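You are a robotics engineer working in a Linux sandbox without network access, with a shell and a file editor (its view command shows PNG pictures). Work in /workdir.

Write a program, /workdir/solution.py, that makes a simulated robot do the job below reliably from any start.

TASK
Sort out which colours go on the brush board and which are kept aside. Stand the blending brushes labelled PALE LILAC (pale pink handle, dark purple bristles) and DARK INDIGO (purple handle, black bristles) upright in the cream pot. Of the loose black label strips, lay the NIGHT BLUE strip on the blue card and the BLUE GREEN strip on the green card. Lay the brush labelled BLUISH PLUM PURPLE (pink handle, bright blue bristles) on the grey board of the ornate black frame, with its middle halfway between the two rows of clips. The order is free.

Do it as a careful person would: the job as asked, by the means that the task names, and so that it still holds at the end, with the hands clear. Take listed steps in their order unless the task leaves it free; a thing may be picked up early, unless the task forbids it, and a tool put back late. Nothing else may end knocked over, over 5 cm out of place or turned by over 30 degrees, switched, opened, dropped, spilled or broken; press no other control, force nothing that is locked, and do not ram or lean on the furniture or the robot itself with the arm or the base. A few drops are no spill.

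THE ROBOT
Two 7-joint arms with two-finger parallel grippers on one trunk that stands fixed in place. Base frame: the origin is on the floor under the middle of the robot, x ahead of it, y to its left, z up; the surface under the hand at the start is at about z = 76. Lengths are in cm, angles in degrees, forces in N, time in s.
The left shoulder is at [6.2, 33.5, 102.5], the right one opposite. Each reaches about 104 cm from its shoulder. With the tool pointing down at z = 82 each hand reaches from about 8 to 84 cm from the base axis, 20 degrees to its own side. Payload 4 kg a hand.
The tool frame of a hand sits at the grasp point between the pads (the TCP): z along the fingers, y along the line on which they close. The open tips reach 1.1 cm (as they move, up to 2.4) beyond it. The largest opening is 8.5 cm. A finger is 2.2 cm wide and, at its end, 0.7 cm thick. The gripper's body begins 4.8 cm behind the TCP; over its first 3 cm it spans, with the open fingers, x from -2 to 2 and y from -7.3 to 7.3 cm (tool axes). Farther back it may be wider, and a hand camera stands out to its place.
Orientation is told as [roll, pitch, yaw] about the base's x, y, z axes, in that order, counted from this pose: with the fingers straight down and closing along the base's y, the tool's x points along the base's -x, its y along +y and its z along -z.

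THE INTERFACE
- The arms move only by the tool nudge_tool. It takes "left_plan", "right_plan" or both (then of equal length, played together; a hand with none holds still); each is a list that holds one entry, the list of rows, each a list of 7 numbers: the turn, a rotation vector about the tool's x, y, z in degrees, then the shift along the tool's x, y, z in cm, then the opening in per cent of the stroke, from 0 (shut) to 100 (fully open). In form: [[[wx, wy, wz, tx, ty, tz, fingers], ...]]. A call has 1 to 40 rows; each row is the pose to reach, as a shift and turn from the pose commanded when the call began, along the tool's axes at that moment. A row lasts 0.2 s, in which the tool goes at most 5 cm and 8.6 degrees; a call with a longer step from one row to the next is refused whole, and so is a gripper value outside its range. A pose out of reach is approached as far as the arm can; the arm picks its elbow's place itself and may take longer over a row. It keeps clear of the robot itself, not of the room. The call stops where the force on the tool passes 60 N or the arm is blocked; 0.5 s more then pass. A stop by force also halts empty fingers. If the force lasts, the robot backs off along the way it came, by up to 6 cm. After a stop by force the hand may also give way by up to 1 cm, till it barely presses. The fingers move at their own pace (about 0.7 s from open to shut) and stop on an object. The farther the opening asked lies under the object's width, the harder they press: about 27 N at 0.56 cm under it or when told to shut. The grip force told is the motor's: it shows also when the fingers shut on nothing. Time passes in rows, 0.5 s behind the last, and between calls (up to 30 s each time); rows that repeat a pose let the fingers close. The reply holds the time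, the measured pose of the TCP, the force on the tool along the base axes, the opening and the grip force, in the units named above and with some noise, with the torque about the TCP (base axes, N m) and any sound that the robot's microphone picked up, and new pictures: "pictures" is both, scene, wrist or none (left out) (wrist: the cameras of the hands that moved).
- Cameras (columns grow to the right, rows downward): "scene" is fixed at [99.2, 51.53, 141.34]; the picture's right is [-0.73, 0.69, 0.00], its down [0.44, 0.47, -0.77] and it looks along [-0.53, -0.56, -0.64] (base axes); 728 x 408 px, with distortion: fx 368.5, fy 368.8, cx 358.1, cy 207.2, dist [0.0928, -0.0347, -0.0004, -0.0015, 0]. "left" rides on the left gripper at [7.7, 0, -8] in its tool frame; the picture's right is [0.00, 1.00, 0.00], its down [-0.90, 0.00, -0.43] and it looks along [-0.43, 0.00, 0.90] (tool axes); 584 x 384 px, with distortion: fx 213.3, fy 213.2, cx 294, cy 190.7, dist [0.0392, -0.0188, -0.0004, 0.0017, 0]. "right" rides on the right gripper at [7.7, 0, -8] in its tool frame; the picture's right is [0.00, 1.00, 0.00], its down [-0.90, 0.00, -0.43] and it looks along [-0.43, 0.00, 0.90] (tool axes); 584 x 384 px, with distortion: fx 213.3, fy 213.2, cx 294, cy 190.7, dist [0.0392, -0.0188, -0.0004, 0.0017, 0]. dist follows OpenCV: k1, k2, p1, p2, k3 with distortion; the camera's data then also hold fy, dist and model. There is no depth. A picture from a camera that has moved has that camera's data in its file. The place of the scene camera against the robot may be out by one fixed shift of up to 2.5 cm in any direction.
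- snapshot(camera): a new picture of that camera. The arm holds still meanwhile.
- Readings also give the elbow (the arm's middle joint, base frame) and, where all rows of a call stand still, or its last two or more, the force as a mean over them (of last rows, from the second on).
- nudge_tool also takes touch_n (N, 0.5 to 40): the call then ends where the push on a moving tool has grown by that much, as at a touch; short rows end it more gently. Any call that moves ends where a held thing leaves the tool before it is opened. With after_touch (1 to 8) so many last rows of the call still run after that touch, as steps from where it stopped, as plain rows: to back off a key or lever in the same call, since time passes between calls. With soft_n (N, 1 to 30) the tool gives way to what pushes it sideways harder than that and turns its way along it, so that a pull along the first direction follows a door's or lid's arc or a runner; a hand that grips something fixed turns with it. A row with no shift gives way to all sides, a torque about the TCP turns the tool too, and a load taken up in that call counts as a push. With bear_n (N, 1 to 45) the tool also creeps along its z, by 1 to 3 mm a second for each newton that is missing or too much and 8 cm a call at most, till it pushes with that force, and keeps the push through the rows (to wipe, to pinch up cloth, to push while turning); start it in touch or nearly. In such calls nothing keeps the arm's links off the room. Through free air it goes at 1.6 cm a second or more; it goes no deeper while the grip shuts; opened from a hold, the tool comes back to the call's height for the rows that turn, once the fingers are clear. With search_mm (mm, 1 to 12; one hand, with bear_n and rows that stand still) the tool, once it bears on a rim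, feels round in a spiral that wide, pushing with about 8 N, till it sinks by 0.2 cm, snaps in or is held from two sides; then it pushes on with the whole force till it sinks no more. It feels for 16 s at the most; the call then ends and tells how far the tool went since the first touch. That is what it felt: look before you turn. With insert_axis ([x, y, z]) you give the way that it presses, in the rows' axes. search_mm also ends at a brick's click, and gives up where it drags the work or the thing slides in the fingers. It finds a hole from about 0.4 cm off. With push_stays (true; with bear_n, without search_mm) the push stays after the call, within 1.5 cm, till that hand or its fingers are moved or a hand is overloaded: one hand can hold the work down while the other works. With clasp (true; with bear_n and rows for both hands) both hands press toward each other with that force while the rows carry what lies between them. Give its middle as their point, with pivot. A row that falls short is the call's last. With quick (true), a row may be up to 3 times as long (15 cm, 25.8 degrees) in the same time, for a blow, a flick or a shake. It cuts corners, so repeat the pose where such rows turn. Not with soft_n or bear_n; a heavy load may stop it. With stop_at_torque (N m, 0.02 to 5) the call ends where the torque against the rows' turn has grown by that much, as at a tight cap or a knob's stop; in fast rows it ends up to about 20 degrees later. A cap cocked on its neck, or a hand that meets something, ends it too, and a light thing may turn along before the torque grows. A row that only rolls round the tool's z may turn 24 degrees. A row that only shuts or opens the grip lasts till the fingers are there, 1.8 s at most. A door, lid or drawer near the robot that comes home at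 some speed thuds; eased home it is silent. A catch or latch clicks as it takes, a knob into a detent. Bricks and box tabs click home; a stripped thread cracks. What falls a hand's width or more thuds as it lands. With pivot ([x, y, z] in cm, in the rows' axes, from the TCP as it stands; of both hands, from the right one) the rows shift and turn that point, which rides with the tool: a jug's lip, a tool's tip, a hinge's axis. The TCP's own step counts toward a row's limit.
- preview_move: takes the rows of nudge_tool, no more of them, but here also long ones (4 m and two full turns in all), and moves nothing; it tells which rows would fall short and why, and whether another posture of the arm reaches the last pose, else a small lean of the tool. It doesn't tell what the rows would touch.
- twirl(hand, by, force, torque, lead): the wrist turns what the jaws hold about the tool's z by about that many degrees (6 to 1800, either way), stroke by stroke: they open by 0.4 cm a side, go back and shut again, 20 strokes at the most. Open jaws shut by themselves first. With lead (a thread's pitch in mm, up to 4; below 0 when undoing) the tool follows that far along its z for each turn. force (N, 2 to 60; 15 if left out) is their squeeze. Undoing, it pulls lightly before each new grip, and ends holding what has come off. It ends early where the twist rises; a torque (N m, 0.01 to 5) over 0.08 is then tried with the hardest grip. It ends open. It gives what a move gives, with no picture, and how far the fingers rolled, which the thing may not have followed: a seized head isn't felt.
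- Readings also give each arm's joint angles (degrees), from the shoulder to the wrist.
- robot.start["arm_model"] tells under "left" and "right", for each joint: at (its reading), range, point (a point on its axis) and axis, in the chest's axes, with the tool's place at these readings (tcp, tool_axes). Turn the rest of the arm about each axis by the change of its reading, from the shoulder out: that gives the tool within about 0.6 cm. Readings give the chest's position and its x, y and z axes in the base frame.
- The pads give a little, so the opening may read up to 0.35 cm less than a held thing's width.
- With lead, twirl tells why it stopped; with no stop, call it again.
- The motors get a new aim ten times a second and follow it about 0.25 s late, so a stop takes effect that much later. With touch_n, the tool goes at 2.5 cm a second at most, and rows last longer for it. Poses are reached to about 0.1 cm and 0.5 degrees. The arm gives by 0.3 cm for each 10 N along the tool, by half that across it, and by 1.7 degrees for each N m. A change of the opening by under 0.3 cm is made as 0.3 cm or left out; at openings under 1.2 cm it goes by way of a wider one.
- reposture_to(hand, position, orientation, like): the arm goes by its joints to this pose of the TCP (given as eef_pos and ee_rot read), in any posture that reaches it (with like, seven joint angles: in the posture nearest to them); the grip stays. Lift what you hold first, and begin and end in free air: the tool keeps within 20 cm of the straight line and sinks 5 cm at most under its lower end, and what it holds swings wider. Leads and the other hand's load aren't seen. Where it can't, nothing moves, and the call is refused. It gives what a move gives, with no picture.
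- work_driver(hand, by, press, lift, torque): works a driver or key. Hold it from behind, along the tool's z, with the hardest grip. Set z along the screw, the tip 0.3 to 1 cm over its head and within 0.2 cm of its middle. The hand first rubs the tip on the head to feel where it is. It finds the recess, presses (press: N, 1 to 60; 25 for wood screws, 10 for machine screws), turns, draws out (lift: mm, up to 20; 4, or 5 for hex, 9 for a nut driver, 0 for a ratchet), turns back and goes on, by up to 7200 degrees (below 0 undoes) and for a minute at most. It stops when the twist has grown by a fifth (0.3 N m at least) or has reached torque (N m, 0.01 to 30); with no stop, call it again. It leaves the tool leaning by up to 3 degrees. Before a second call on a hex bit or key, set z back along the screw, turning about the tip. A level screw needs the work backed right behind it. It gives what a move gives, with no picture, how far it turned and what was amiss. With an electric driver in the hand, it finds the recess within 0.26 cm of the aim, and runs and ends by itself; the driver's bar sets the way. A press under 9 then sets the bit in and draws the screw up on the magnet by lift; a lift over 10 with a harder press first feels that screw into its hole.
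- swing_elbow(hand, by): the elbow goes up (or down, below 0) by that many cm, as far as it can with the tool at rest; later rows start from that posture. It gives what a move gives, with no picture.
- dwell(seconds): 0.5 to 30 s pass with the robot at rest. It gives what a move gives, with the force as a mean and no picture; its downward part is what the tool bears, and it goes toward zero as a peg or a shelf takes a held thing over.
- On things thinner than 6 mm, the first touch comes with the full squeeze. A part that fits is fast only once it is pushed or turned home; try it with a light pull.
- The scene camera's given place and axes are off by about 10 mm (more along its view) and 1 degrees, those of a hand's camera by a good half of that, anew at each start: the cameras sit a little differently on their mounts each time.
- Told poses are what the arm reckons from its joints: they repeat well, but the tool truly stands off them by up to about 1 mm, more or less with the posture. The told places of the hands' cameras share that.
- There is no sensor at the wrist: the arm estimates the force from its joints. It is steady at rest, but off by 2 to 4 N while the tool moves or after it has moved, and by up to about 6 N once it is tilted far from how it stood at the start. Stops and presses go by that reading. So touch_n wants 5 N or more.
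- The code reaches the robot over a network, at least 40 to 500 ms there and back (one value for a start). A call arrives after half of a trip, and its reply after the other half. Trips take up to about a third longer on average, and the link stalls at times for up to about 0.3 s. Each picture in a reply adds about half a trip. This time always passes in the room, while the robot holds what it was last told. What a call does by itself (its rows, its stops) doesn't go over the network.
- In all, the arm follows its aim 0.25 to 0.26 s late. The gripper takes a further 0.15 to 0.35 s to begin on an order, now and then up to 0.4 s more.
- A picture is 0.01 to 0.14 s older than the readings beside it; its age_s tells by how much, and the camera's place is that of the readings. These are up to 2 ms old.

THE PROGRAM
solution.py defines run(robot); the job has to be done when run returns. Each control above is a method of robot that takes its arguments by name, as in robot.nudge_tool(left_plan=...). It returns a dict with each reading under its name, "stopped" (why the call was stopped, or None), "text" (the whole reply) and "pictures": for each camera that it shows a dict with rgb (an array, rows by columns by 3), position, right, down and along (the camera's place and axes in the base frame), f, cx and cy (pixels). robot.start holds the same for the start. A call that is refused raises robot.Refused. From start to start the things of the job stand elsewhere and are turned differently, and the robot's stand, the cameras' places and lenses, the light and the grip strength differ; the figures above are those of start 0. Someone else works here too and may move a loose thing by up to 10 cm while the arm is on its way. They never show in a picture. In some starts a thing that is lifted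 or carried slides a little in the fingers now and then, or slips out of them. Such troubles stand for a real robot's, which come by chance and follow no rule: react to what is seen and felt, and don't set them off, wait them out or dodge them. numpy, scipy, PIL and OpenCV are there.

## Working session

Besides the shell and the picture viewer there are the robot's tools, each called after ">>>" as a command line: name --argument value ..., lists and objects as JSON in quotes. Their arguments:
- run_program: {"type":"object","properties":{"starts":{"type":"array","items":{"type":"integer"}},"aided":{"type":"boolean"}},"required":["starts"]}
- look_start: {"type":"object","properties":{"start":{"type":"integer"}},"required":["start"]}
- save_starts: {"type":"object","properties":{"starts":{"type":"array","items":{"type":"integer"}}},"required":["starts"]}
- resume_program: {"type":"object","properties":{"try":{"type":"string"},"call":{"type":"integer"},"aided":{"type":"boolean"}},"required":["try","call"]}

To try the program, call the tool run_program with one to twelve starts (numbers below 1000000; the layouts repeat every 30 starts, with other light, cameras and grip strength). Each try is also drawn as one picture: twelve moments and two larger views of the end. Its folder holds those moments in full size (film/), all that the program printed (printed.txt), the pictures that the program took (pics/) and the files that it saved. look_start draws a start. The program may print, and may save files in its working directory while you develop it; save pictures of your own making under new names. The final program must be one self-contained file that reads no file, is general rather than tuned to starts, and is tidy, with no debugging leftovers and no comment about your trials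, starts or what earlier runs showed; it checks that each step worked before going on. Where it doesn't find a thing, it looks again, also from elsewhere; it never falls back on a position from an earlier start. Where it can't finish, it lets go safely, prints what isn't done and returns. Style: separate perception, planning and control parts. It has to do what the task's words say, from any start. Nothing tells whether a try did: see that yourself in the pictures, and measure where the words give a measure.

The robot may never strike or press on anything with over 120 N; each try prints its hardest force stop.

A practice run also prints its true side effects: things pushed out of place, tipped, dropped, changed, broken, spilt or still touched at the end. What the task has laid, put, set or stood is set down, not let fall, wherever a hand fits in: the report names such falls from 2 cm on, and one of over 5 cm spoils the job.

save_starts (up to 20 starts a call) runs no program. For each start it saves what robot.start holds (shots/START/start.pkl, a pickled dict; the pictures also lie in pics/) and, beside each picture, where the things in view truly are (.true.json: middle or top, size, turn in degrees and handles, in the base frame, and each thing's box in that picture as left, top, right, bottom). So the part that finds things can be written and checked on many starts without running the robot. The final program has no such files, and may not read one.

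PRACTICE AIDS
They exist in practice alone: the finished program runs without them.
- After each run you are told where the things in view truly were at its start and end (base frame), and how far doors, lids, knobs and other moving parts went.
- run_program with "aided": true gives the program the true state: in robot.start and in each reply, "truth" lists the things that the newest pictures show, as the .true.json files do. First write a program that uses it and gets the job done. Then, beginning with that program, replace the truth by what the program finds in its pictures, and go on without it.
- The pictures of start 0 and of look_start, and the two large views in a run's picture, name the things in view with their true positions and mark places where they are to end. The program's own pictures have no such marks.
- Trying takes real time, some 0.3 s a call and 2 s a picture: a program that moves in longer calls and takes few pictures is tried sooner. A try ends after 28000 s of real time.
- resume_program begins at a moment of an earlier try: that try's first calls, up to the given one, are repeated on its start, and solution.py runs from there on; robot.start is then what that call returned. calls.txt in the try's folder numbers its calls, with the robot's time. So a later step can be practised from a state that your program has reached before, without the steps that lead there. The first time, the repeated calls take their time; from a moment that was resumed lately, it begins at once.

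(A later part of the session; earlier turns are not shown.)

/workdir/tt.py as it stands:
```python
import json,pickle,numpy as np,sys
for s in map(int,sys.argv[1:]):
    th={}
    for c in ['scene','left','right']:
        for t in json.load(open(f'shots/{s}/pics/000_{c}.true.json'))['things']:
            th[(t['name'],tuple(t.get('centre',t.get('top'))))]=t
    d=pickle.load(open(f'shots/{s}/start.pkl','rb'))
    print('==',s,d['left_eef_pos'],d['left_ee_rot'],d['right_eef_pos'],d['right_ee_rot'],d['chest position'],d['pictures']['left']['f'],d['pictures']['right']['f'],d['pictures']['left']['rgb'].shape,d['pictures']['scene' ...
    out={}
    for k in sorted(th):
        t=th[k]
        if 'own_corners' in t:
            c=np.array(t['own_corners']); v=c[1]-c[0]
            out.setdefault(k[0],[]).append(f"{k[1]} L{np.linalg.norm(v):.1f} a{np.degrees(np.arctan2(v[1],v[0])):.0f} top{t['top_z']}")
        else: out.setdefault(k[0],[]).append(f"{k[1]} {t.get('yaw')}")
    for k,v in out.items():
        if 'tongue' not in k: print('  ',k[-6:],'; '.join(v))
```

```bash
cd /workdir; python3 tt.py $(seq 10 29) | grep -v "strip\|clip\|   brush" | cut -c1-150 | paste - - - - | sed 's/  */ /g; s/\[0.0.*213.3 213.3//' ; for i in $(seq 0 29); do python3 tt.py $i | grep strip | cut -c1-60; done | sort | uniq -c
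```

```text
== 10 [43.44, 15.07, 107.32] [-0.1, 0.0, 0.0] [48.66, -24.18, 107.58] [0.1, 0.0, -0.1]  (384, 584, 3) [ 98.39 14.37 1	 k card (36.2, 4.8, 76.0) 111.0; (42.2, -20.0, 76.0) -2.0	 middle (79.5, 19.0, 76.9) -90.0	 sh pot (40.0, 23.3, 81.0) -83.0
== 11 [45.29, 7.9, 112.67]  (384, 584, 3) [ 97.7 -70.71 143.11	 k card (32.7, -10.9, 76.0) 4.0; (43.3, -39.7, 76.0) 94.0	 middle (84.5, 24.0, 76.9) -90.0	 sh pot (31.4, 25.2, 81.0) 91.0
== 12 [34.6, 14.85, 117.41]  (384, 584, 3) [ 99.89 19.53 16	 k card (37.0, -20.0, 76.0) 121.0; (37.4, 1.6, 76.0) 110.0	 middle (79.5, 29.0, 76.9) -90.0	 sh pot (34.3, 36.9, 81.0) -40.0
== 13 [45.12, 60.07, 105.09]  (384, 584, 3) [ 94.08 -41.2 1	 k card (34.5, -8.3, 76.0) -64.0; (36.5, -44.9, 76.0) -93.0; (65.0, 71.5, 76.0) -86.0	 middle (84.5, 24.0, 76.9) -90.0	 sh pot (45.6, 20.0, 81.0) -22.0
== 14 [34.04, 16.03, 116.73]  (384, 584, 3) [ 95.43 -35.63 1	 k card (33.7, -1.0, 76.0) -40.0; (36.6, -38.1, 76.0) 20.0	 middle (79.5, 29.0, 76.9) -90.0	 sh pot (32.5, 33.0, 81.0) -24.0
== 15 [43.35, 15.34, 111.68]  (384, 584, 3) [101.85 -47.3 	 k card (39.1, 5.3, 76.0) 36.0; (42.1, -17.7, 76.0) 56.0	 middle (84.5, 24.0, 76.9) -90.0	 sh pot (44.8, 24.6, 81.0) 41.0
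== 16 [36.07, 10.72, 116.7]  (384, 584, 3) [ 79.25 71.64 145	 k card (35.0, -32.2, 76.0) -15.0; (37.1, -9.1, 76.0) 169.0	 middle (84.5, 24.0, 76.9) -90.0	 sh pot (33.7, 16.4, 81.0) -15.0
== 17 [44.76, 10.69, 108.39]  (384, 584, 3) [ 82.2 -67.8 13	 k card (28.8, 5.3, 76.0) -81.0; (36.8, -25.1, 76.0) 45.0	 middle (79.5, 24.0, 76.9) -90.0	 sh pot (38.9, 19.5, 81.0) 10.0
== 18 [36.36, 9.47, 115.29]  (384, 584, 3) [ 65.07 67.86 1	 k card (31.3, -37.2, 76.0) 41.0; (32.4, -8.6, 76.0) -93.0	 middle (79.5, 19.0, 76.9) -90.0	 sh pot (29.5, 4.8, 81.0) -163.0
== 19 [43.75, 14.07, 113.84]  (384, 584, 3) [ 62.07 76.07 143.	 k card (30.3, -30.0, 76.0) 12.0; (30.6, -6.6, 76.0) 29.0	 middle (79.5, 24.0, 76.9) -90.0	 sh pot (38.6, 36.3, 81.0) 9.0
== 20 [36.47, 9.18, 115.36]  (384, 584, 3) [ 95.72 -46.76 	 k card (27.2, -33.5, 76.0) 99.0; (39.2, -5.9, 76.0) 0.0	 middle (79.5, 24.0, 76.9) -90.0	 sh pot (27.1, 13.4, 81.0) 25.0
== 21 [36.15, 10.42, 116.79]  (384, 584, 3) [ 64.42 49.79 173.0	 k card (28.0, -35.6, 76.0) -133.0; (29.8, -5.6, 76.0) 179.0	 middle (79.5, 24.0, 76.9) -90.0	 sh pot (31.8, 34.8, 81.0) -93.0
== 22 [43.42, 15.21, 112.54]  (384, 584, 3) [ 88.65 -60.52 156.	 k card (39.5, -30.3, 76.0) 72.0; (43.0, -1.2, 76.0) 40.0	 middle (84.5, 29.0, 76.9) -90.0	 sh pot (34.9, 32.2, 81.0) 67.0
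== 23 [44.5, 11.59, 107.53]  (384, 584, 3) [ 45.5 74.16 144.	 k card (29.4, -17.8, 76.0) -40.0; (32.3, -0.1, 76.0) 2.0	 middle (79.5, 24.0, 76.9) -90.0	 sh pot (37.0, 28.3, 81.0) -80.0
== 24 [42.72, 17.01, 113.89] [0.1, 0.0, 0.0] [40.25, -22.24, 111.21]  (384, 584, 3) [103.38 -59.25 1	 k card (35.8, -33.0, 76.0) 82.0; (36.1, 7.6, 76.0) 151.0	 middle (79.5, 29.0, 76.9) -90.0	 sh pot (26.4, 30.1, 81.0) -119.0
== 25 [36.24, 10.11, 116.87]  (384, 584, 3) [ 63.15 -57.04 16	 k card (27.8, -26.1, 76.0) 50.0; (36.0, -7.0, 76.0) -90.0	 middle (79.5, 19.0, 76.9) -90.0	 sh pot (36.0, 5.2, 81.0) 126.0
== 26 [34.61, 14.79, 117.33]  (384, 584, 3) [ 90.28 58.68 153	 k card (38.6, -16.7, 76.0) -14.0; (44.0, 16.7, 76.0) -104.0	 middle (84.5, 24.0, 76.9) -90.0	 sh pot (44.5, 34.5, 81.0) 177.0
== 27 [43.51, 14.83, 111.39]  (384, 584, 3) [ 92.62 -47.03 169	 k card (34.5, -40.2, 76.0) -47.0; (45.8, -0.6, 76.0) 166.0	 middle (84.5, 24.0, 76.9) -90.0	 sh pot (42.6, 26.2, 81.0) 12.0
== 28 [45.03, 9.35, 109.21]  (384, 584, 3) [ 84. 63.78 150	 k card (32.1, -25.7, 76.0) -17.0; (41.9, -9.0, 76.0) -73.0	 middle (84.5, 24.0, 76.9) -90.0	 sh pot (32.1, 14.0, 81.0) 142.0
== 29 [44.75, 10.51, 108.86] [0.1, 0.1, 0.0] [39.18, -24.11, 112.8] [0.1, -0.1, -0.1]  (384, 584, 3) [ 73.36 -80.66 15	 k card (30.0, -42.2, 76.0) 168.0; (39.9, -3.3, 76.0) -80.0	 middle (79.5, 24.0, 76.9) -90.0	 sh pot (34.3, 25.7, 81.0) 159.0
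      1     strip (49.2, -13.7, 76.0) L7.4 a-102 top76.1; (52.4, -15
      3     strip (49.2, -18.7, 76.0) L7.4 a-102 top76.1; (51.0, -5.
      3     strip (49.2, -18.7, 76.0) L7.4 a-102 top76.1; (52.4, -20
      4     strip (49.2, -23.7, 76.0) L7.4 a-102 top76.1; (51.0, -10
      3     strip (49.2, -23.7, 76.0) L7.4 a-102 top76.1; (52.4, -25
      6     strip (49.2, -28.7, 76.0) L7.4 a-102 top76.1; (51.0, -15
      1     strip (54.2, -18.7, 76.0) L7.4 a-102 top76.1; (56.0, -5.
      7     strip (54.2, -23.7, 76.0) L7.4 a-102 top76.1; (56.0, -10
      1     strip (54.2, -23.7, 76.0) L7.4 a-102 top76.1; (57.4, -25
      1     strip (61.2, -25.6, 76.1) L7.4 a-63 top76.1; (65.8, -28.
```

```bash
cd /workdir; mkdir -p dev; cat > dev/base.py <<'E'
import numpy as np, cv2, pickle
from scipy.spatial.transform import Rotation as Rot
R0=np.diag([-1.,1,-1])
def rpy(r,p,y): return Rot.from_euler('xyz',[r,p,y],degrees=True).as_matrix()@R0
class H:
    def __init__(s,robot):
        s.r=robot; s.last=robot.start; s.n=0; s.shots=[]
    def pose(s,h):
        return np.array(s.last[h+'_eef_pos'],float), rpy(*s.last[h+'_ee_rot'])
    def go(s,h,p=None,R=None,w=None,speed=4.0,hold=0,pic=None,**kw):
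        p0,Ra=s.pose(h)
        p=p0 if p is None else np.array(p,float); R=Ra if R is None else R
        if w is not None: s.__dict__['w'+h]=w
        w=s.__dict__.get('w'+h,8.5)
        rv=Rot.from_matrix(Ra.T@R).as_rotvec(degrees=True); t=Ra.T@(p-p0)
        n=int(max(1,np.ceil(np.linalg.norm(t)/speed),np.ceil(np.linalg.norm(rv)/8)))
        rows=[[*(rv*k/n),*(t*k/n),min(100,w/8.5*100)] for k in range(1,n+1)]
        rows+= [rows[-1]]*hold
        rows=[[float(x) for x in r] for r in rows]
        if pic: kw['pictures']=pic
        s.last=s.r.nudge_tool(**{h+'_plan':[rows]},**kw)
        L=s.last
        print('go',h,np.round(p,2),'->',L[h+'_eef_pos'],L[h+'_ee_rot'],'F',L[h+'_wrist_force'],'w',L[h+'_gripper_width'],L[h+'_finger_force'],L['stopped'],'t',L['time'])
        if pic: s.keep(L)
        return L
    def keep(s,L):
        s.shots.append(L); pickle.dump(s.shots,open('shots.pkl','wb'))
E
cat > dev/e1.py <<'E'
def run(robot):
    h=H(robot)
    print(robot.start['truth'])
    h.go('right',[60,-30,92],rpy(0,0,0),pic='wrist')
    print(h.last['text'])
    h.go('right',[60,-31,82],rpy(0,25,0),pic='wrist')
    h.go('right',[64,-32,79],rpy(0,0,0),pic='wrist')
    h.go('right',[52,-29,79],rpy(0,0,0),pic='wrist')
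    h.go('right',[51,-15,82],rpy(0,0,0),pic='wrist')
    h.go('right',[56,-13,86],rpy(0,25,0),pic='wrist')
    h.go('right',[60,-16,82],rpy(0,10,0),pic='both')
    h.go('right',[45,-30,82],rpy(0,0,0),w=2,hold=3,pic='wrist')
    h.go('right',[45,-30,80],rpy(0,0,0),w=0,hold=3,pic='wrist')
    h.go('right',[45,-30,79],rpy(0,0,0),w=1.5,hold=3)
    for z in np.arange(78.7,77.9,-0.1):
        h.go('right',[45,-30,z],rpy(0,0,0),hold=3)
    print(h.last['text'])
    h.go('right',[45,-30,90],rpy(0,0,0))
    h.go('left',[75,19,95],rpy(0,0,0),pic='wrist')
    h.go('left',[36,18,100],rpy(0,25,0),pic='wrist')
    print(robot.preview_move(left_plan=[[[0,0,0,-60,0,10,100]]]))
E
cat dev/base.py dev/e1.py > solution.py
```

```text
(no output)
```

>>> run_program --starts '[0]' --aided true

```text
start 0: the program ran to its end; ended at 37 s after 22 calls; force stops 0; side effects: none; picture: runs/003_start0/film.png
truly, at the start (base frame, cm): blending brush middle [62.5, -2.9, 77.2], turned 9.0 degrees; brush pot middle [40.9, 18.0, 81.0], turned 133.0 degrees; blending brush middle [62.2, -17.9, 77.2], turned 4.0 degrees; label strip middle [65.8, -33.6, 76.1], its own corners [[66.3, -30.3, 76.3], [64.5, -36.6, 76.3], [65.3, -36.9, 76.3], [67.1, -30.6, 76.3]], 100% lying open; blank card middle [33.1, -11.1, 76.0], turned 151.0 degrees; label strip middle [61.2, -30.6, 76.1], its own corners [[59.1, -27.5, 76.1], [62.5, -34.2, 76.1], [63.3, -33.7, 76.1], [59.9, -27.1, 76.1]], 100% lying open; blank card middle [35.5, -30.5, 76.0], turned -109.0 degrees; blending brush middle [62.6, -12.3, 77.2], turned 1.0 degrees; board middle top [79.5, 19.0, 76.9], turned -90.0 degrees; label strip middle [49.2, -28.7, 76.0], its own corners [[49.5, -25.0, 76.1], [48.0,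 -32.2, 76.1], [48.9, -32.4, 76.1], [50.4, -25.2, 76.1]], 100% lying open; label strip middle [52.4, -30.2, 76.1], its own corners [[51.5, -26.8, 76.2], [52.4, -33.7, 76.2], [53.3, -33.6, 76.2], [52.4, -26.7, 76.2]], 100% lying open; label strip middle [51.0, -15.0, 76.0], its own corners [[49.7, -11.5, 76.1], [51.5, -18.8, 76.1], [52.3, -18.5, 76.1], [50.5, -11.3, 76.1]], 100% lying open; blending brush middle [67.2, 9.5, 78.1], turned -1.0 degrees; label strip middle [55.2, -29.1, 76.1], its own corners [[55.3, -25.6, 76.2], [54.2, -32.5, 76.3], [55.1, -32.6, 76.3], [56.2, -25.7, 76.2]], 100% lying open; blending brush middle [67.9, 13.0, 78.1], turned 2.0 degrees; sixth lower clip tongue middle [70.4, 9.3, 77.6], turned to -0.0 degrees (shut 0.0, open 28.0)
truly, at the end (base frame, cm): blending brush middle [62.5, -2.9, 77.2], turned 9.0 degrees; brush pot middle [40.9, 18.0, 81.0], turned 133.0 degrees; blending brush middle [62.2, -17.9, 77.2], turned 4.0 degrees; label strip middle [65.8, -33.6, 76.1], its own corners [[66.3, -30.3, 76.3], [64.5, -36.6, 76.3], [65.3, -36.9, 76.3], [67.1, -30.6, 76.3]], 100% lying open; blank card middle [33.1, -11.1, 76.0], turned 151.0 degrees; label strip middle [61.2, -30.6, 76.1], its own corners [[59.1, -27.5, 76.1], [62.5, -34.2, 76.1], [63.3, -33.7, 76.1], [59.9, -27.1, 76.1]], 100% lying open; blank card middle [35.4, -30.5, 76.0], turned -109.0 degrees; blending brush middle [62.6, -12.3, 77.2], turned 1.0 degrees; board middle top [79.5, 19.0, 76.9], turned -90.0 degrees; label strip middle [49.2, -28.7, 76.0], its own corners [[49.5, -25.0, 76.1], [48.0, -32.2, 76.1], [48.9, -32.4, 76.1], [50.4, -25.2, 76.1]], 100% lying open; label strip middle [52.4, -30.2, 76.1], its own corners [[51.5, -26.8, 76.2], [52.4, -33.7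, 76.2], [53.3, -33.6, 76.2], [52.4, -26.7, 76.2]], 100% lying open; label strip middle [55.2, -29.1, 76.1], its own corners [[55.3, -25.6, 76.2], [54.2, -32.5, 76.3], [55.1, -32.6, 76.3], [56.2, -25.7, 76.2]], 100% lying open; loose clip tongue middle [55.7, -41.7, 77.1], turned to -0.0 degrees (shut 0.0, open 28.0); adhesive clip middle [55.7, -41.8, 76.5], turned -78.0 degrees; loose clip tongue middle [53.0, -44.8, 77.1], turned to -0.0 degrees (shut 0.0, open 28.0); label strip middle [51.0, -15.0, 76.0], its own corners [[49.7, -11.5, 76.1], [51.5, -18.8, 76.1], [52.3, -18.5, 76.1], [50.5, -11.3, 76.1]], 100% lying open
truly, parts that move: sixth lower clip tongue turns from 0 (shut) to 28 (open) degrees: -0 at the start, -0 to -0 on the way, -0 at the end; loose clip tongue turns from 0 (shut) to 28 (open) degrees: -0 at the start, -0 to -0 on the way, -0 at the end; loose clip tongue turns from 0 (shut) to 28 (open) degrees: -0 at the start, -0 to -0 on the way, -0 at the end; loose clip tongue turns from 0 (shut) to 28 (open) degrees: -0 at the start, -0 to -0 on the way, -0 at the end; third lower clip tongue turns from 0 (shut) to 28 (open) degrees: -0 at the start, -0 to -0 on the way, -0 at the end; fourth lower clip tongue turns from 0 (shut) to 28 (open) degrees: -0 at the start, -0 to -0 on the way, -0 at the end; second lower clip tongue turns from 0 (shut) to 28 (open) degrees: -0 at the start, -0 to -0 on the way, -0 at the end; loose clip tongue turns from 0 (shut) to 28 (open) degrees: -0 at the start, -0 to -0 on the way, -0 at the end
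 [[66.3, -30.3, 76.3], [64.5, -36.6, 76.3], [65.3, -36.9, 76.3], [67.1, -30.6, 76.3]], 'lies_open': 1.0}, {'name': 'blank card', 'centre': [33.1, -11.1, 76.0], 'size': [10.5, 14.8, 0.0], 'yaw': 151.0, 'tilt': 0, 'foot_top_z': [76.0, 76.0]}, {'name': 'label strip', 'centre': [61.2, -30.6, 76.1], 'corners': [[63.3, -33.7, 76.1], [59.9, -27.1, 76.1], [59.1, -27.5, 76.1], [62.5, -34.2, 76.1]], 'top_z': 76.1, 'own_corners': [[59.1, -27.5, 76.1], [62.5, -34.2, 76.1], [63.3, -33.7, 76.1], [59.9, -27.1, 76.1]], 'lies_open': 1.0}, {'name': 'blank card', 'centre': [35.4, -30.5, 76.0], 'size': [10.5, 14.8, 0.0], 'yaw': -109.0, 'tilt': 0, 'foot_top_z': [76.0, 76.0]}, {'name': 'blending brush', 'centre': [62.6, -12.3, 77.2], 'size': [14.9, 2.6, 2.4], 'yaw': 1.0, 'tilt': 0, 'foot_top_z': [76.0, 78.3]}, {'name': 'board middle', 'top': [79.5, 19.0, 76.9], 'size': [23.0, 8.0], 'yaw': -90.0}, {'name': 'label strip', 'centre': [49.2, -28.7, 76.0], 'corners': [[50.4, -25.2, 76.1], [49.5, -25.0, 76.1], [48.0, -32.2, 76.1], [48.9, -32.4, 76.1]], 'top_z': 76.1, 'own_corners': [[49.5, -25.0, 76.1], [48.0, -32.2, 76.1], [48.9, -32.4, 76.1], [50.4, -25.2, 76.1]], 'lies_open': 1.0}, {'name': 'label strip', 'centre': [52.4, -30.2, 76.1], 'corners': [[53.3, -33.6, 76.2], [52.4, -26.7, 76.2], [51.5, -26.8, 76.2], [52.4, -33.7, 76.2]], 'top_z': 76.2, 'own_corners': [[51.5, -26.8, 76.2], [52.4, -33.7, 76.2], [53.3, -33.6, 76.2], [52.4, -26.7, 76.2]], 'lies_open': 1.0}, {'name': 'label strip', 'centre': [55.2, -29.1, 76.1], 'corners': [[56.2, -25.7, 76.2], [55.3, -25.6, 76.2], [54.2, -32.5, 76.3], [55.1, -32.6, 76.3]], 'top_z': 76.3, 'own_corners': [[55.3, -25.6, 76.2], [54.2, -32.5, 76.3], [55.1, -32.6, 76.3], [56.2, -25.7, 76.2]], 'lies_open': 1.0}, {'name': 'loose clip tongue', 'centre': [53.0, -44.8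, 77.1], 'moves': 'turns', 'axis': [-0.17, -0.98, 0.0], 'pivot': [52.4, -44.7, 76.6], 'now': -0.0, 'shut_open': [0.0, 28.0]}, {'name': 'label strip', 'centre': [51.0, -15.0, 76.0], 'corners': [[52.3, -18.5, 76.1], [50.5, -11.3, 76.1], [49.7, -11.5, 76.1], [51.5, -18.8, 76.1]], 'top_z': 76.1, 'own_corners': [[49.7, -11.5, 76.1], [51.5, -18.8, 76.1], [52.3, -18.5, 76.1], [50.5, -11.3, 76.1]], 'lies_open': 1.0}, {'name': 'adhesive clip', 'centre': [53.1, -44.8, 76.5], 'size': [1.6, 2.4, 0.1], 'yaw': -10.0, 'tilt': 0, 'foot_top_z': [76.4, 76.6]}, {'name': 'clip tray', 'centre': [54.5, -45.0, 76.8], 'size': [11.0, 7.5, 1.6], 'yaw': -90.0, 'tilt': 0, 'foot_top_z': [76.0, 77.6]}], 'pictures': {}}
```

```bash
cd /workdir; ls runs/003_start0 runs/003_start0/pics; cut -c1-700 runs/003_start0/printed.txt | tail -n +2 | grep -v "^\[{"; head -5 runs/003_start0/calls.txt | cut -c1-300; cat > mont.py <<'E'
import cv2,sys,numpy as np
def mont(fs,out,cols=2,sc=1.0):
    ims=[cv2.imread(f) if isinstance(f,str) else f for f in fs]
    ims=[cv2.resize(i,None,fx=sc,fy=sc,interpolation=cv2.INTER_CUBIC if sc>1 else cv2.INTER_AREA) for i in ims]
    H=max(i.shape[0] for i in ims);W=max(i.shape[1] for i in ims)
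    rows=(len(ims)+cols-1)//cols
    M=np.zeros((H*rows,W*cols,3),np.uint8)
    for k,i in enumerate(ims):
        if i.ndim==2: i=np.dstack([i]*3)
        M[k//cols*H:k//cols*H+i.shape[0],k%cols*W:k%cols*W+i.shape[1]]=i
    cv2.imwrite(out,M)
if __name__=='__main__': mont(sys.argv[3:],'v/m.png',int(sys.argv[1]),float(sys.argv[2]))
E
python3 mont.py 3 1 runs/003_start0/pics/*t.png
```

```text
runs/003_start0:
calls.txt
film
film.png
pics
printed.txt
shots.pkl
solution.py

runs/003_start0/pics:
000_left.json
000_left.png
000_right.json
000_right.png
000_scene.json
000_scene.png
001_right.json
001_right.png
002_right.json
002_right.png
003_right.json
003_right.png
005_right.json
005_right.png
006_right.json
006_right.png
007_right.json
007_right.png
008_right.json
008_right.png
008_scene.json
008_scene.png
009_right.json
009_right.png
010_right.json
010_right.png
024_left.json
024_left.png
025_left.json
025_left.png
go right [ 60. -30.  92.] -> [60.04, -30.0, 91.92] [0.0, 0.1, -0.1] F [-0.2, -1.5, -0.5] w 8.53 0.0 None t 2.4
time: 2.4
left_eef_pos: [45.35, 7.13, 111.47]
left_ee_rot: [0.0, 0.1, -0.1]
left_wrist_force: [-1.0, -1.5, 0.0]
left_wrist_torque: [0.25, -0.14, -0.04]
left_gripper_width: 8.53
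left_finger_force: 0.0
left_joint angles: [26.1, 22.5, -11.6, 66.1, 4.3, 91.8, 143.5]
left_elbow: [20.61, 26.49, 141.39]
right_eef_pos: [60.04, -30.0, 91.92]
right_ee_rot: [0.0, 0.1, -0.1]
right_wrist_force: [-0.2, -1.5, -0.5]
right_wrist_torque: [0.09, -0.17, -0.02]
right_gripper_width: 8.53
right_finger_force: 0.0
right_joint angles: [-26.8, 53.5, -65.3, 75.6, 47.9, 79.8, 143.3]
right_elbow: [35.51, -48.89, 128.0]
right joints allow a turn about the tool's z of: [360.0, -40.0]
chest position: [0.01, 0.0, 102.47]
chest axes: [[1.0, 0.0, 0.0], [0.0, 1.0, 0.0], [0.0, 0.0, 1.0]]
go right [ 60. -31.  82.] -> [59.96, -30.92, 82.07] [0.2, 24.9, 0.4] F [1.9, -2.9, -1.7] w 8.53 0.2 None t 3.9
go right [ 64. -32.  79.] -> [64.08, -32.11, 79.02] [0.0, -0.1, -0.1] F [1.3, -1.1, -0.1] w 8.53 0.1 None t 5.6
go right [ 52. -29.  79.] -> [51.92, -28.94, 79.0] [-0.1, -0.2, -0.1] F [3.3, -2.7, -0.5] w 8.53 0.1 None t 7.1
go right [ 51. -15.  82.] -> [51.02, -14.98, 81.99] [-0.2, 0.0, -0.2] F [1.2, -2.4, -0.8] w 8.53 0.0 None t 8.6
go right [ 56. -13.  86.] -> [56.01, -12.97, 85.98] [0.4, 25.3, 0.2] F [0.7, -1.8, -0.7] w 8.53 0.0 None t 10.2
go right [ 60. -16.  82.] -> [59.97, -16.03, 82.06] [-0.2, 10.1, 0.1] F [0.9, -3.3, -1.2] w 8.53 0.1 None t 11.3
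go right [ 45. -30.  82.] -> [45.06, -29.96, 81.93] [-0.1, -0.2, 0.2] F [1.9, -1.9, -1.2] w 2.05 0.1 None t 13.9
go right [ 45. -30.  80.] -> [45.0, -30.03, 80.02] [0.2, 0.1, 0.1] F [2.1, -1.3, -0.1] w 0.0 19.1 None t 15.5
go right [ 45. -30.  79.] -> [45.02, -30.01, 79.0] [-0.2, -0.2, -0.3] F [1.0, -3.1, 0.6] w 1.49 0.0 None t 17.0
go right [ 45.  -30.   78.7] -> [45.03, -30.03, 78.69] [0.2, 0.1, 0.2] F [1.1, -1.3, 1.3] w 1.49 0.0 None t 18.5
go right [ 45.  -30.   78.6] -> [44.98, -29.98, 78.57] [0.2, 0.1, -0.3] F [0.4, -3.2, 1.2] w 1.49 0.2 None t 19.9
go right [ 45.  -30.   78.5] -> [44.97, -30.0, 78.55] [-0.2, -0.2, 0.2] F [1.5, -3.0, 1.1] w 1.49 0.0 None t 21.4
go right [ 45.  -30.   78.4] -> [45.01, -30.0, 78.42] [-0.1, -0.2, 0.2] F [1.7, -2.4, 3.2] w 1.49 0.2 None t 22.9
go right [ 45.  -30.   78.3] -> [44.98, -30.0, 78.41] [-0.1, 0.4, -0.2] F [0.6, -4.0, 7.0] w 1.49 0.0 None t 24.3
go right [ 45.  -30.   78.2] -> [44.97, -29.99, 78.41] [0.1, 0.0, -0.2] F [0.0, -4.8, 11.5] w 1.52 0.6 None t 25.8
go right [ 45.  -30.   78.1] -> [44.98, -29.97, 78.4] [-0.1, 0.1, 0.2] F [-4.0, -5.3, 19.5] w 1.52 1.1 None t 27.2
go right [ 45. -30.  78.] -> [44.98, -29.97, 78.4] [0.0, 0.0, 0.2] F [-4.5, -4.9, 27.7] w 1.52 1.2 None t 28.7
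time: 28.7
left_eef_pos: [45.29, 7.16, 111.47]
left_ee_rot: [0.0, 0.1, -0.1]
left_wrist_force: [0.8, 0.4, -0.4]
left_mean force: [0.83, 0.32, -0.35]
left_wrist_torque: [0.02, 0.23, -0.07]
left_gripper_width: 8.53
left_finger_force: 0.1
left_joint angles: [26.1, 22.5, -11.6, 66.1, 4.3, 91.9, 143.4]
left_elbow: [20.61, 26.51, 141.4]
right_eef_pos: [44.98, -29.97, 78.4]
right_ee_rot: [0.0, 0.0, 0.2]
right_wrist_force: [-4.5, -4.9, 27.7]
right_mean force: [-4.54, -4.84, 27.64]
right_wrist_torque: [0.73, 0.35, -0.08]
right_gripper_width: 1.52
right_finger_force: 1.2
right_joint angles: [-33.5, 52.7, -59.6, 115.1, 61.1, 51.6, 119.3]
right_elbow: [33.21, -52.0, 128.41]
right joints allow a turn about the tool's z of: [360.0, -60.0]
chest position: [-0.04, 0.02, 102.47]
chest axes: [[1.0, 0.0, 0.0005], [0.0, 1.0, -0.0002], [-0.0005, 0.0002, 1.0]]
go right [ 45. -30.  90.] -> [45.05, -30.13, 88.92] [0.0, -0.1, -0.3] F [0.2, -3.1, -2.3] w 1.49 0.1 None t 29.9
go left [75. 19. 95.] -> [74.19, 18.75, 95.35] [0.0, -0.3, -0.1] F [-0.9, -0.5, 0.1] w 8.53 0.0 None t 33.0
go left [ 36.  18. 100.] -> [36.01, 17.94, 100.11] [-0.2, 25.2, 0.0] F [0.6, 0.4, 0.8] w 8.53 0.0 None t 37.0
{'stopped': None, 'text': 'left hand would fall short: row 1 (row 1: joint 4, 6 at its end (1 is at the shoulder); short by 25.9 cm and 0.0 degrees; no clear posture reaches the last pose from here)', 'left hand would fall short': 'row 1 (row 1: joint 4, 6 at its end (1 is at the shoulder); short by 25.9 cm and 0.0 degrees; no clear posture reaches the last pose from here)', 'truth': [{'name': 'blending brush', 'centre': [62.5, -2.9, 77.2], 'size': [14.9, 2.5, 2.4], 'yaw': 9.0, 'tilt': 0, 'foot_top_z': [76.0, 78.3]}, {'name': 'brush pot', 'centre': [40.9, 18.0, 81.0], 'size': [9.0, 8.8, 10.0], 'yaw': 133.0, 'tilt':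 0, 'foot_top_z': [76.0, 86.0]}, {'name': 'blending brush', 'centre': [62.2, -
1 2.4 s nudge_tool
2 3.9 s nudge_tool
3 5.6 s nudge_tool
4 7.1 s nudge_tool
5 8.6 s nudge_tool
```

View /workdir/v/m.png

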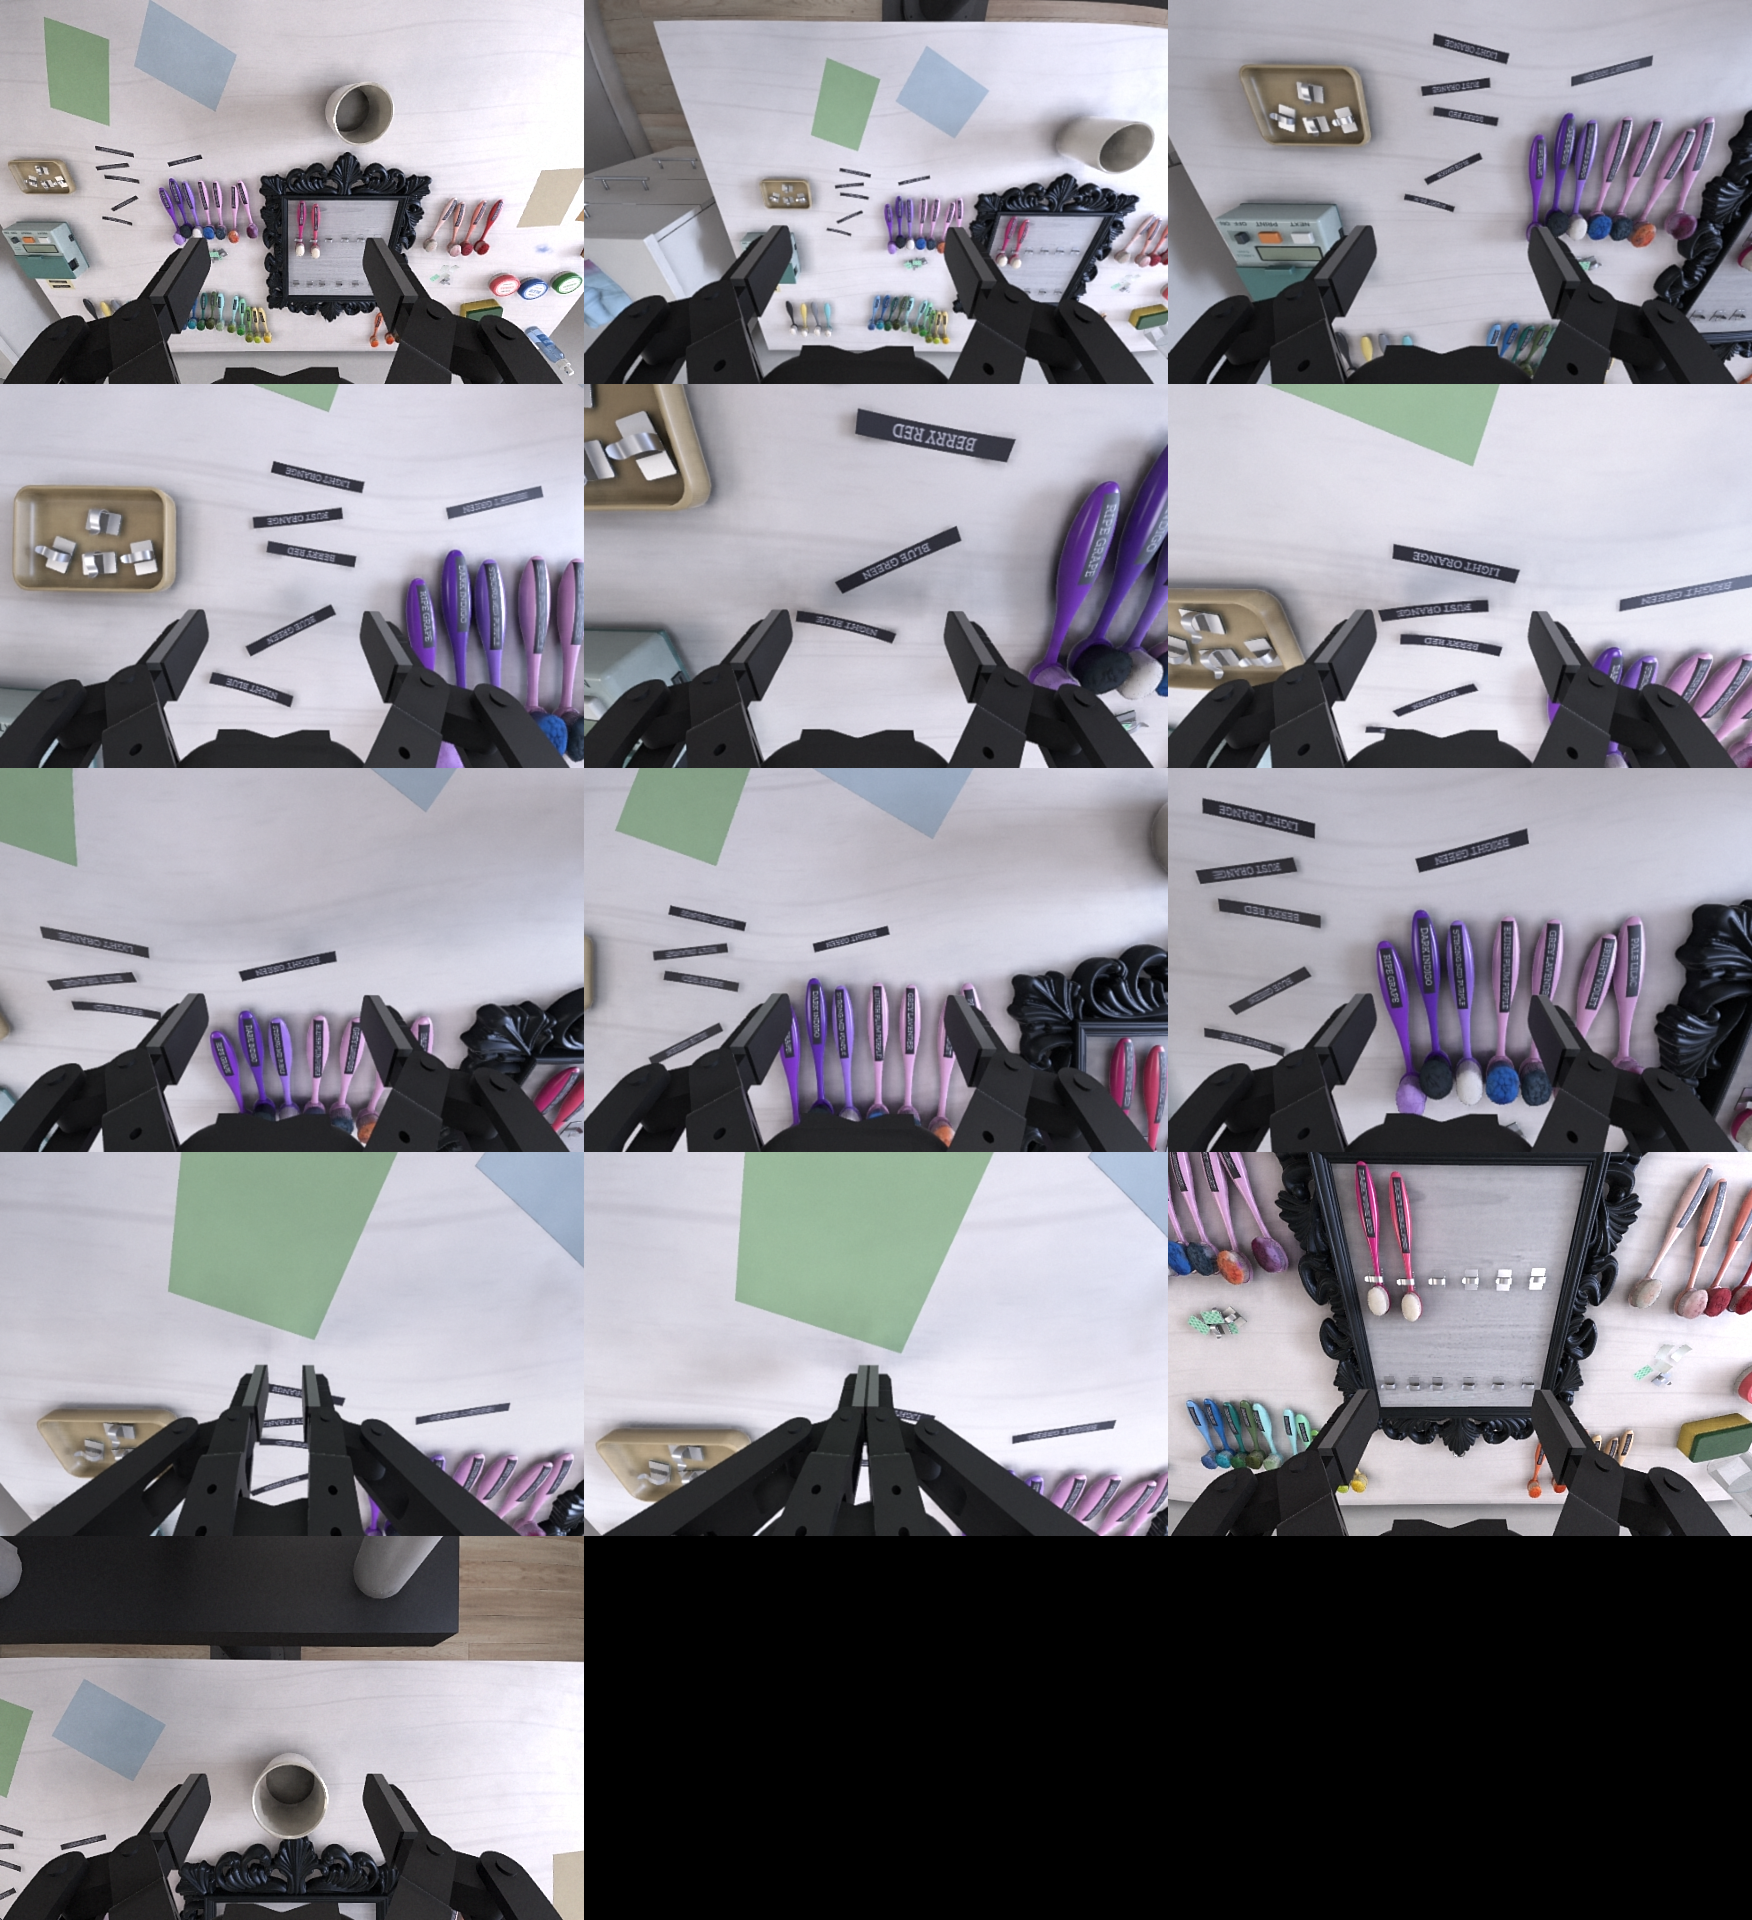

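```bash
cd /workdir; cat > dev/base.py <<'E'
import numpy as np, cv2, pickle
from scipy.spatial.transform import Rotation as Rot
R0=np.diag([-1.,1,-1])
def rpy(r,p,y): return Rot.from_euler('xyz',[r,p,y],degrees=True).as_matrix()@R0
class H:
    def __init__(s,robot):
        s.r=robot; s.last=robot.start; s.n=0; s.shots=[]; s.cmd={h:s.pose(h) for h in('left','right')}
        s.w={h:s.last[h+'_gripper_width'] for h in s.cmd}
    def pose(s,h):
        return np.array(s.last[h+'_eef_pos'],float), rpy(*s.last[h+'_ee_rot'])
    def go(s,h,p=None,R=None,w=None,speed=4.0,hold=0,pic=None,d=None,**kw):
        p0,Ra=s.cmd[h]
        p=p0 if p is None else np.array(p,float); R=Ra if R is None else R
        if d is not None: p=p+d
        if w is not None: s.w[h]=w
        w=s.w[h]
        rv=Rot.from_matrix(Ra.T@R).as_rotvec(degrees=True); t=Ra.T@(p-p0)
        n=int(max(1,np.ceil(np.linalg.norm(t)/speed),np.ceil(np.linalg.norm(rv)/8)))
        rows=[[*(rv*k/n),*(t*k/n),min(100,w/8.5*100)] for k in range(1,n+1)]
        rows+= [rows[-1]]*hold
        rows=[[float(x) for x in r] for r in rows]
        if pic: kw['pictures']=pic
        s.last=s.r.nudge_tool(**{h+'_plan':[rows]},**kw)
        L=s.last
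        s.cmd[h]=(p,R)
        if L['stopped'] or 'bear_n' in kw or np.linalg.norm(s.pose(h)[0]-p)>1.2: s.cmd[h]=s.pose(h)
        extra={k:v for k,v in L.items() if not k.startswith(('left_','right_','chest')) and k not in('text','time','truth','pictures','stopped') and 'allow' not in k}
        print('go',h[0],np.round(p,2),'->',L[h+'_eef_pos'],L[h+'_ee_rot'],'F',L[h+'_wrist_force'],'w',L[h+'_gripper_width'],L[h+'_finger_force'],L['stopped'],extra or '')
        if pic: s.keep(L)
        return L
    def keep(s,L):
        s.shots.append(L); pickle.dump(s.shots,open('shots.pkl','wb'))
    def near(s,name,p):
        ts=[t for t in s.last.get('truth',[]) if t['name']==name]
        if not ts: return None
        t=min(ts,key=lambda t:np.linalg.norm(np.array(t['centre'][:2])-p[:2]))
        return {k:v for k,v in t.items() if k not in('name','corners','box')}
E
cat > dev/e2.py <<'E'
def run(robot):
    h=H(robot)
    for c,yaw,dst in [((61.2,-30.6),-63,(35.5,-30.5)),((65.8,-33.6),-106,(33.1,-11.1))]:
        c=np.array(c)
        h.go('right',[*c,82],rpy(0,0,yaw),w=2.0,hold=2)
        h.go('right',[*c,78.8],hold=2,pic='wrist')
        h.go('right',[*c,78.33],hold=2,speed=0.2)
        for w in [1.2,0.85]:
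            h.go('right',w=w,hold=4,pic='wrist'); print(h.near('label strip',c))
        h.go('right',[*c,81],hold=2,speed=1,pic='wrist'); print(h.near('label strip',c))
        h.go('right',[*dst,81],hold=2,speed=2,pic='wrist'); print(h.near('label strip',np.array(dst)))
        h.go('right',[*dst,78.55],hold=2,speed=0.5)
        h.go('right',w=2,hold=4)
        h.go('right',[*dst,84],hold=2,speed=1,pic='wrist'); print(h.near('label strip',np.array(dst)))
E
cat dev/base.py dev/e2.py > solution.py
```

```text
(no output)
```

>>> run_program --starts '[0]' --aided true

```text
start 0: the program ran to its end; ended at 46 s after 20 calls; force stops 0; side effects: none; picture: runs/004_start0/film.png
truly, at the start (base frame, cm): blending brush middle [62.5, -2.9, 77.2], turned 9.0 degrees; brush pot middle [40.9, 18.0, 81.0], turned 133.0 degrees; blending brush middle [62.2, -17.9, 77.2], turned 4.0 degrees; label strip middle [65.8, -33.6, 76.1], its own corners [[66.3, -30.3, 76.3], [64.5, -36.6, 76.3], [65.3, -36.9, 76.3], [67.1, -30.6, 76.3]], 100% lying open; blank card middle [33.1, -11.1, 76.0], turned 151.0 degrees; label strip middle [61.2, -30.6, 76.1], its own corners [[59.1, -27.5, 76.1], [62.5, -34.2, 76.1], [63.3, -33.7, 76.1], [59.9, -27.1, 76.1]], 100% lying open; blank card middle [35.5, -30.5, 76.0], turned -109.0 degrees; blending brush middle [62.6, -12.3, 77.2], turned 1.0 degrees; board middle top [79.5, 19.0, 76.9], turned -90.0 degrees; label strip middle [49.2, -28.7, 76.0], its own corners [[49.5, -25.0, 76.1], [48.0, -32.2, 76.1], [48.9, -32.4, 76.1], [50.4, -25.2, 76.1]], 100% lying open; label strip middle [52.4, -30.2, 76.1], its own corners [[51.5, -26.8, 76.2], [52.4, -33.7, 76.2], [53.3, -33.6, 76.2], [52.4, -26.7, 76.2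]], 100% lying open; label strip middle [51.0, -15.0, 76.0], its own corners [[49.7, -11.5, 76.1], [51.5, -18.8, 76.1], [52.3, -18.5, 76.1], [50.5, -11.3, 76.1]], 100% lying open; blending brush middle [67.2, 9.5, 78.1], turned -1.0 degrees; label strip middle [55.2, -29.1, 76.1], its own corners [[55.3, -25.6, 76.2], [54.2, -32.5, 76.3], [55.1, -32.6, 76.3], [56.2, -25.7, 76.2]], 100% lying open; blending brush middle [67.9, 13.0, 78.1], turned 2.0 degrees; sixth lower clip tongue middle [70.4, 9.3, 77.6], turned to -0.0 degrees (shut 0.0, open 28.0)
truly, at the end (base frame, cm): blending brush middle [62.5, -2.9, 77.2], turned 9.0 degrees; brush pot middle [40.9, 18.0, 81.0], turned 133.0 degrees; blending brush middle [62.2, -17.9, 77.2], turned 4.0 degrees; label strip middle [65.8, -33.6, 76.2], its own corners [[66.2, -30.4, 76.0], [64.7, -36.7, 76.0], [65.5, -36.9, 76.1], [67.0, -30.6, 76.0]], 100% lying open; blank card middle [33.1, -11.1, 76.0], turned 151.0 degrees; label strip middle [61.2, -30.6, 76.3], its own corners [[59.0, -27.6, 76.0], [62.7, -34.0, 76.0], [63.4, -33.6, 76.2], [59.8, -27.2, 76.0]], 100% lying open; blank card middle [37.7, -37.2, 76.0], turned -110.0 degrees; blending brush middle [62.6, -12.3, 77.2], turned 1.0 degrees; board middle top [79.5, 19.0, 76.9], turned -90.0 degrees; label strip middle [51.0, -15.0, 76.0], its own corners [[49.7, -11.5, 76.1], [51.5, -18.8, 76.1], [52.3, -18.5, 76.1], [50.5, -11.3, 76.1]], 100% lying open; label strip middle [49.2, -28.7, 76.0], its own corners [[49.5, -25.0, 76.1], [48.0, -32.2, 76.1], [48.9, -32.4, 76.1], [50.4, -25.2, 76.1]], 100% lying open; label strip middle [52.4, -30.2, 76.1], its own corners [[51.5, -26.8, 76.2], [52.4, -33.7, 76.2], [53.3, -33.6, 76.2], [52.4, -26.7, 76.2]],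 100% lying open; label strip middle [55.2, -29.1, 76.1], its own corners [[55.3, -25.6, 76.2], [54.2, -32.5, 76.3], [55.1, -32.6, 76.3], [56.2, -25.7, 76.2]], 100% lying open; blending brush middle [62.8, -9.4, 77.2], turned -1.0 degrees; blending brush middle [62.9, -15.3, 77.2], turned 5.0 degrees; blending brush middle [63.7, -6.0, 77.2], turned -5.0 degrees
truly, parts that move: sixth lower clip tongue turns from 0 (shut) to 28 (open) degrees: -0 at the start, -0 to -0 on the way, -0 at the end; loose clip tongue turns from 0 (shut) to 28 (open) degrees: -0 at the start, -0 to -0 on the way, -0 at the end; loose clip tongue turns from 0 (shut) to 28 (open) degrees: -0 at the start, -0 to -0 on the way, -0 at the end; loose clip tongue turns from 0 (shut) to 28 (open) degrees: -0 at the start, -0 to -0 on the way, -0 at the end; next key slides from 0 (shut) to 3 (open) mm: -0 at the start, -0 to -0 on the way, -0 at the end; loose clip tongue turns from 0 (shut) to 28 (open) degrees: -0 at the start, -0 to -0 on the way, -0 at the end
': [[49.5, -25.0, 76.1], [48.0, -32.2, 76.1], [48.9, -32.4, 76.1], [50.4, -25.2, 76.1]], 'lies_open': 1.0}
go r [ 35.5  -30.5   78.55] -> [35.47, -30.47, 78.5] [0.0, 0.0, -63.0] F [2.7, -2.2, -0.5] w 0.81 0.1 None 
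go r [ 35.5  -30.5   78.55] -> [35.48, -30.47, 78.51] [0.0, 0.0, -63.0] F [2.7, -2.2, -0.5] w 2.01 0.0 None 
go r [ 35.5 -30.5  84. ] -> [35.52, -30.49, 83.91] [0.0, 0.0, -63.0] F [-0.3, -1.7, -1.4] w 2.01 0.0 None 
{'centre': [49.2, -28.7, 76.0], 'top_z': 76.1, 'own_corners': [[49.5, -25.0, 76.1], [48.0, -32.2, 76.1], [48.9, -32.4, 76.1], [50.4, -25.2, 76.1]], 'lies_open': 1.0}
go r [ 65.8 -33.6  82. ] -> [65.84, -33.54, 82.0] [-0.1, 0.1, -105.8] F [-0.3, -2.6, 0.0] w 2.01 0.1 None 
go r [ 65.8 -33.6  78.8] -> [65.82, -33.59, 78.76] [-0.1, 0.1, -105.8] F [1.2, -2.8, -0.7] w 2.01 0.0 None 
go r [ 65.8  -33.6   78.33] -> [65.83, -33.59, 78.39] [0.0, 0.0, -105.8] F [1.4, -3.2, 2.1] w 2.01 0.1 None 
go r [ 65.8  -33.6   78.33] -> [65.88, -33.6, 78.41] [0.0, 0.0, -105.9] F [2.9, -3.8, 2.7] w 1.27 0.1 None 
{'centre': [65.8, -33.6, 76.1], 'top_z': 76.3, 'own_corners': [[66.3, -30.3, 76.3], [64.5, -36.6, 76.3], [65.3, -36.9, 76.3], [67.1, -30.6, 76.3]], 'lies_open': 1.0}
go r [ 65.8  -33.6   78.33] -> [65.87, -33.59, 78.4] [0.1, 0.0, -105.9] F [3.1, -3.9, 3.6] w 0.71 0.1 None 
{'centre': [65.8, -33.6, 76.2], 'top_z': 76.5, 'own_corners': [[66.2, -30.4, 76.0], [64.7, -36.7, 76.0], [65.5, -36.9, 76.1], [67.0, -30.6, 76.0]], 'lies_open': 1.0}
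go r [ 65.8 -33.6  81. ] -> [65.78, -33.56, 80.99] [0.0, 0.0, -105.9] F [0.3, -2.7, -1.0] w 0.78 0.2 None 
{'centre': [65.8, -33.6, 76.2], 'top_z': 76.5, 'own_corners': [[66.2, -30.4, 76.0], [64.7, -36.7, 76.0], [65.5, -36.9, 76.1], [67.0, -30.6, 76.0]], 'lies_open': 1.0}
go r [ 33.1 -11.1  81. ] -> [33.1, -11.06, 80.98] [0.0, 0.0, -105.9] F [2.9, -1.7, 0.8] w 0.78 0.0 None 
{'centre': [51.0, -15.0, 76.0], 'top_z': 76.1, 'own_corners': [[49.7, -11.5, 76.1], [51.5, -18.8, 76.1], [52.3, -18.5, 76.1], [50.5, -11.3, 76.1]], 'lies_open': 1.0}
go r [ 33.1  -11.1   78.55] -> [33.1, -11.09, 78.55] [0.0, 0.0, -105.8] F [2.1, -2.9, 2.0] w 0.78 0.0 None 
go r [ 33.1  -11.1   78.55] -> [33.1, -11.1, 78.56] [0.0, 0.0, -105.9] F [2.1, -2.9, 1.9] w 1.95 0.1 None 
go r [ 33.1 -11.1  84. ] -> [33.13, -11.1, 83.99] [0.0, 0.0, -105.9] F [1.1, -2.2, -1.5] w 1.95 0.0 None 
{'centre': [51.0, -15.0, 76.0], 'top_z': 76.1, 'own_corners': [[49.7, -11.5, 76.1], [51.5, -18.8, 76.1], [52.3, -18.5, 76.1], [50.5, -11.3, 76.1]], 'lies_open': 1.0}
```

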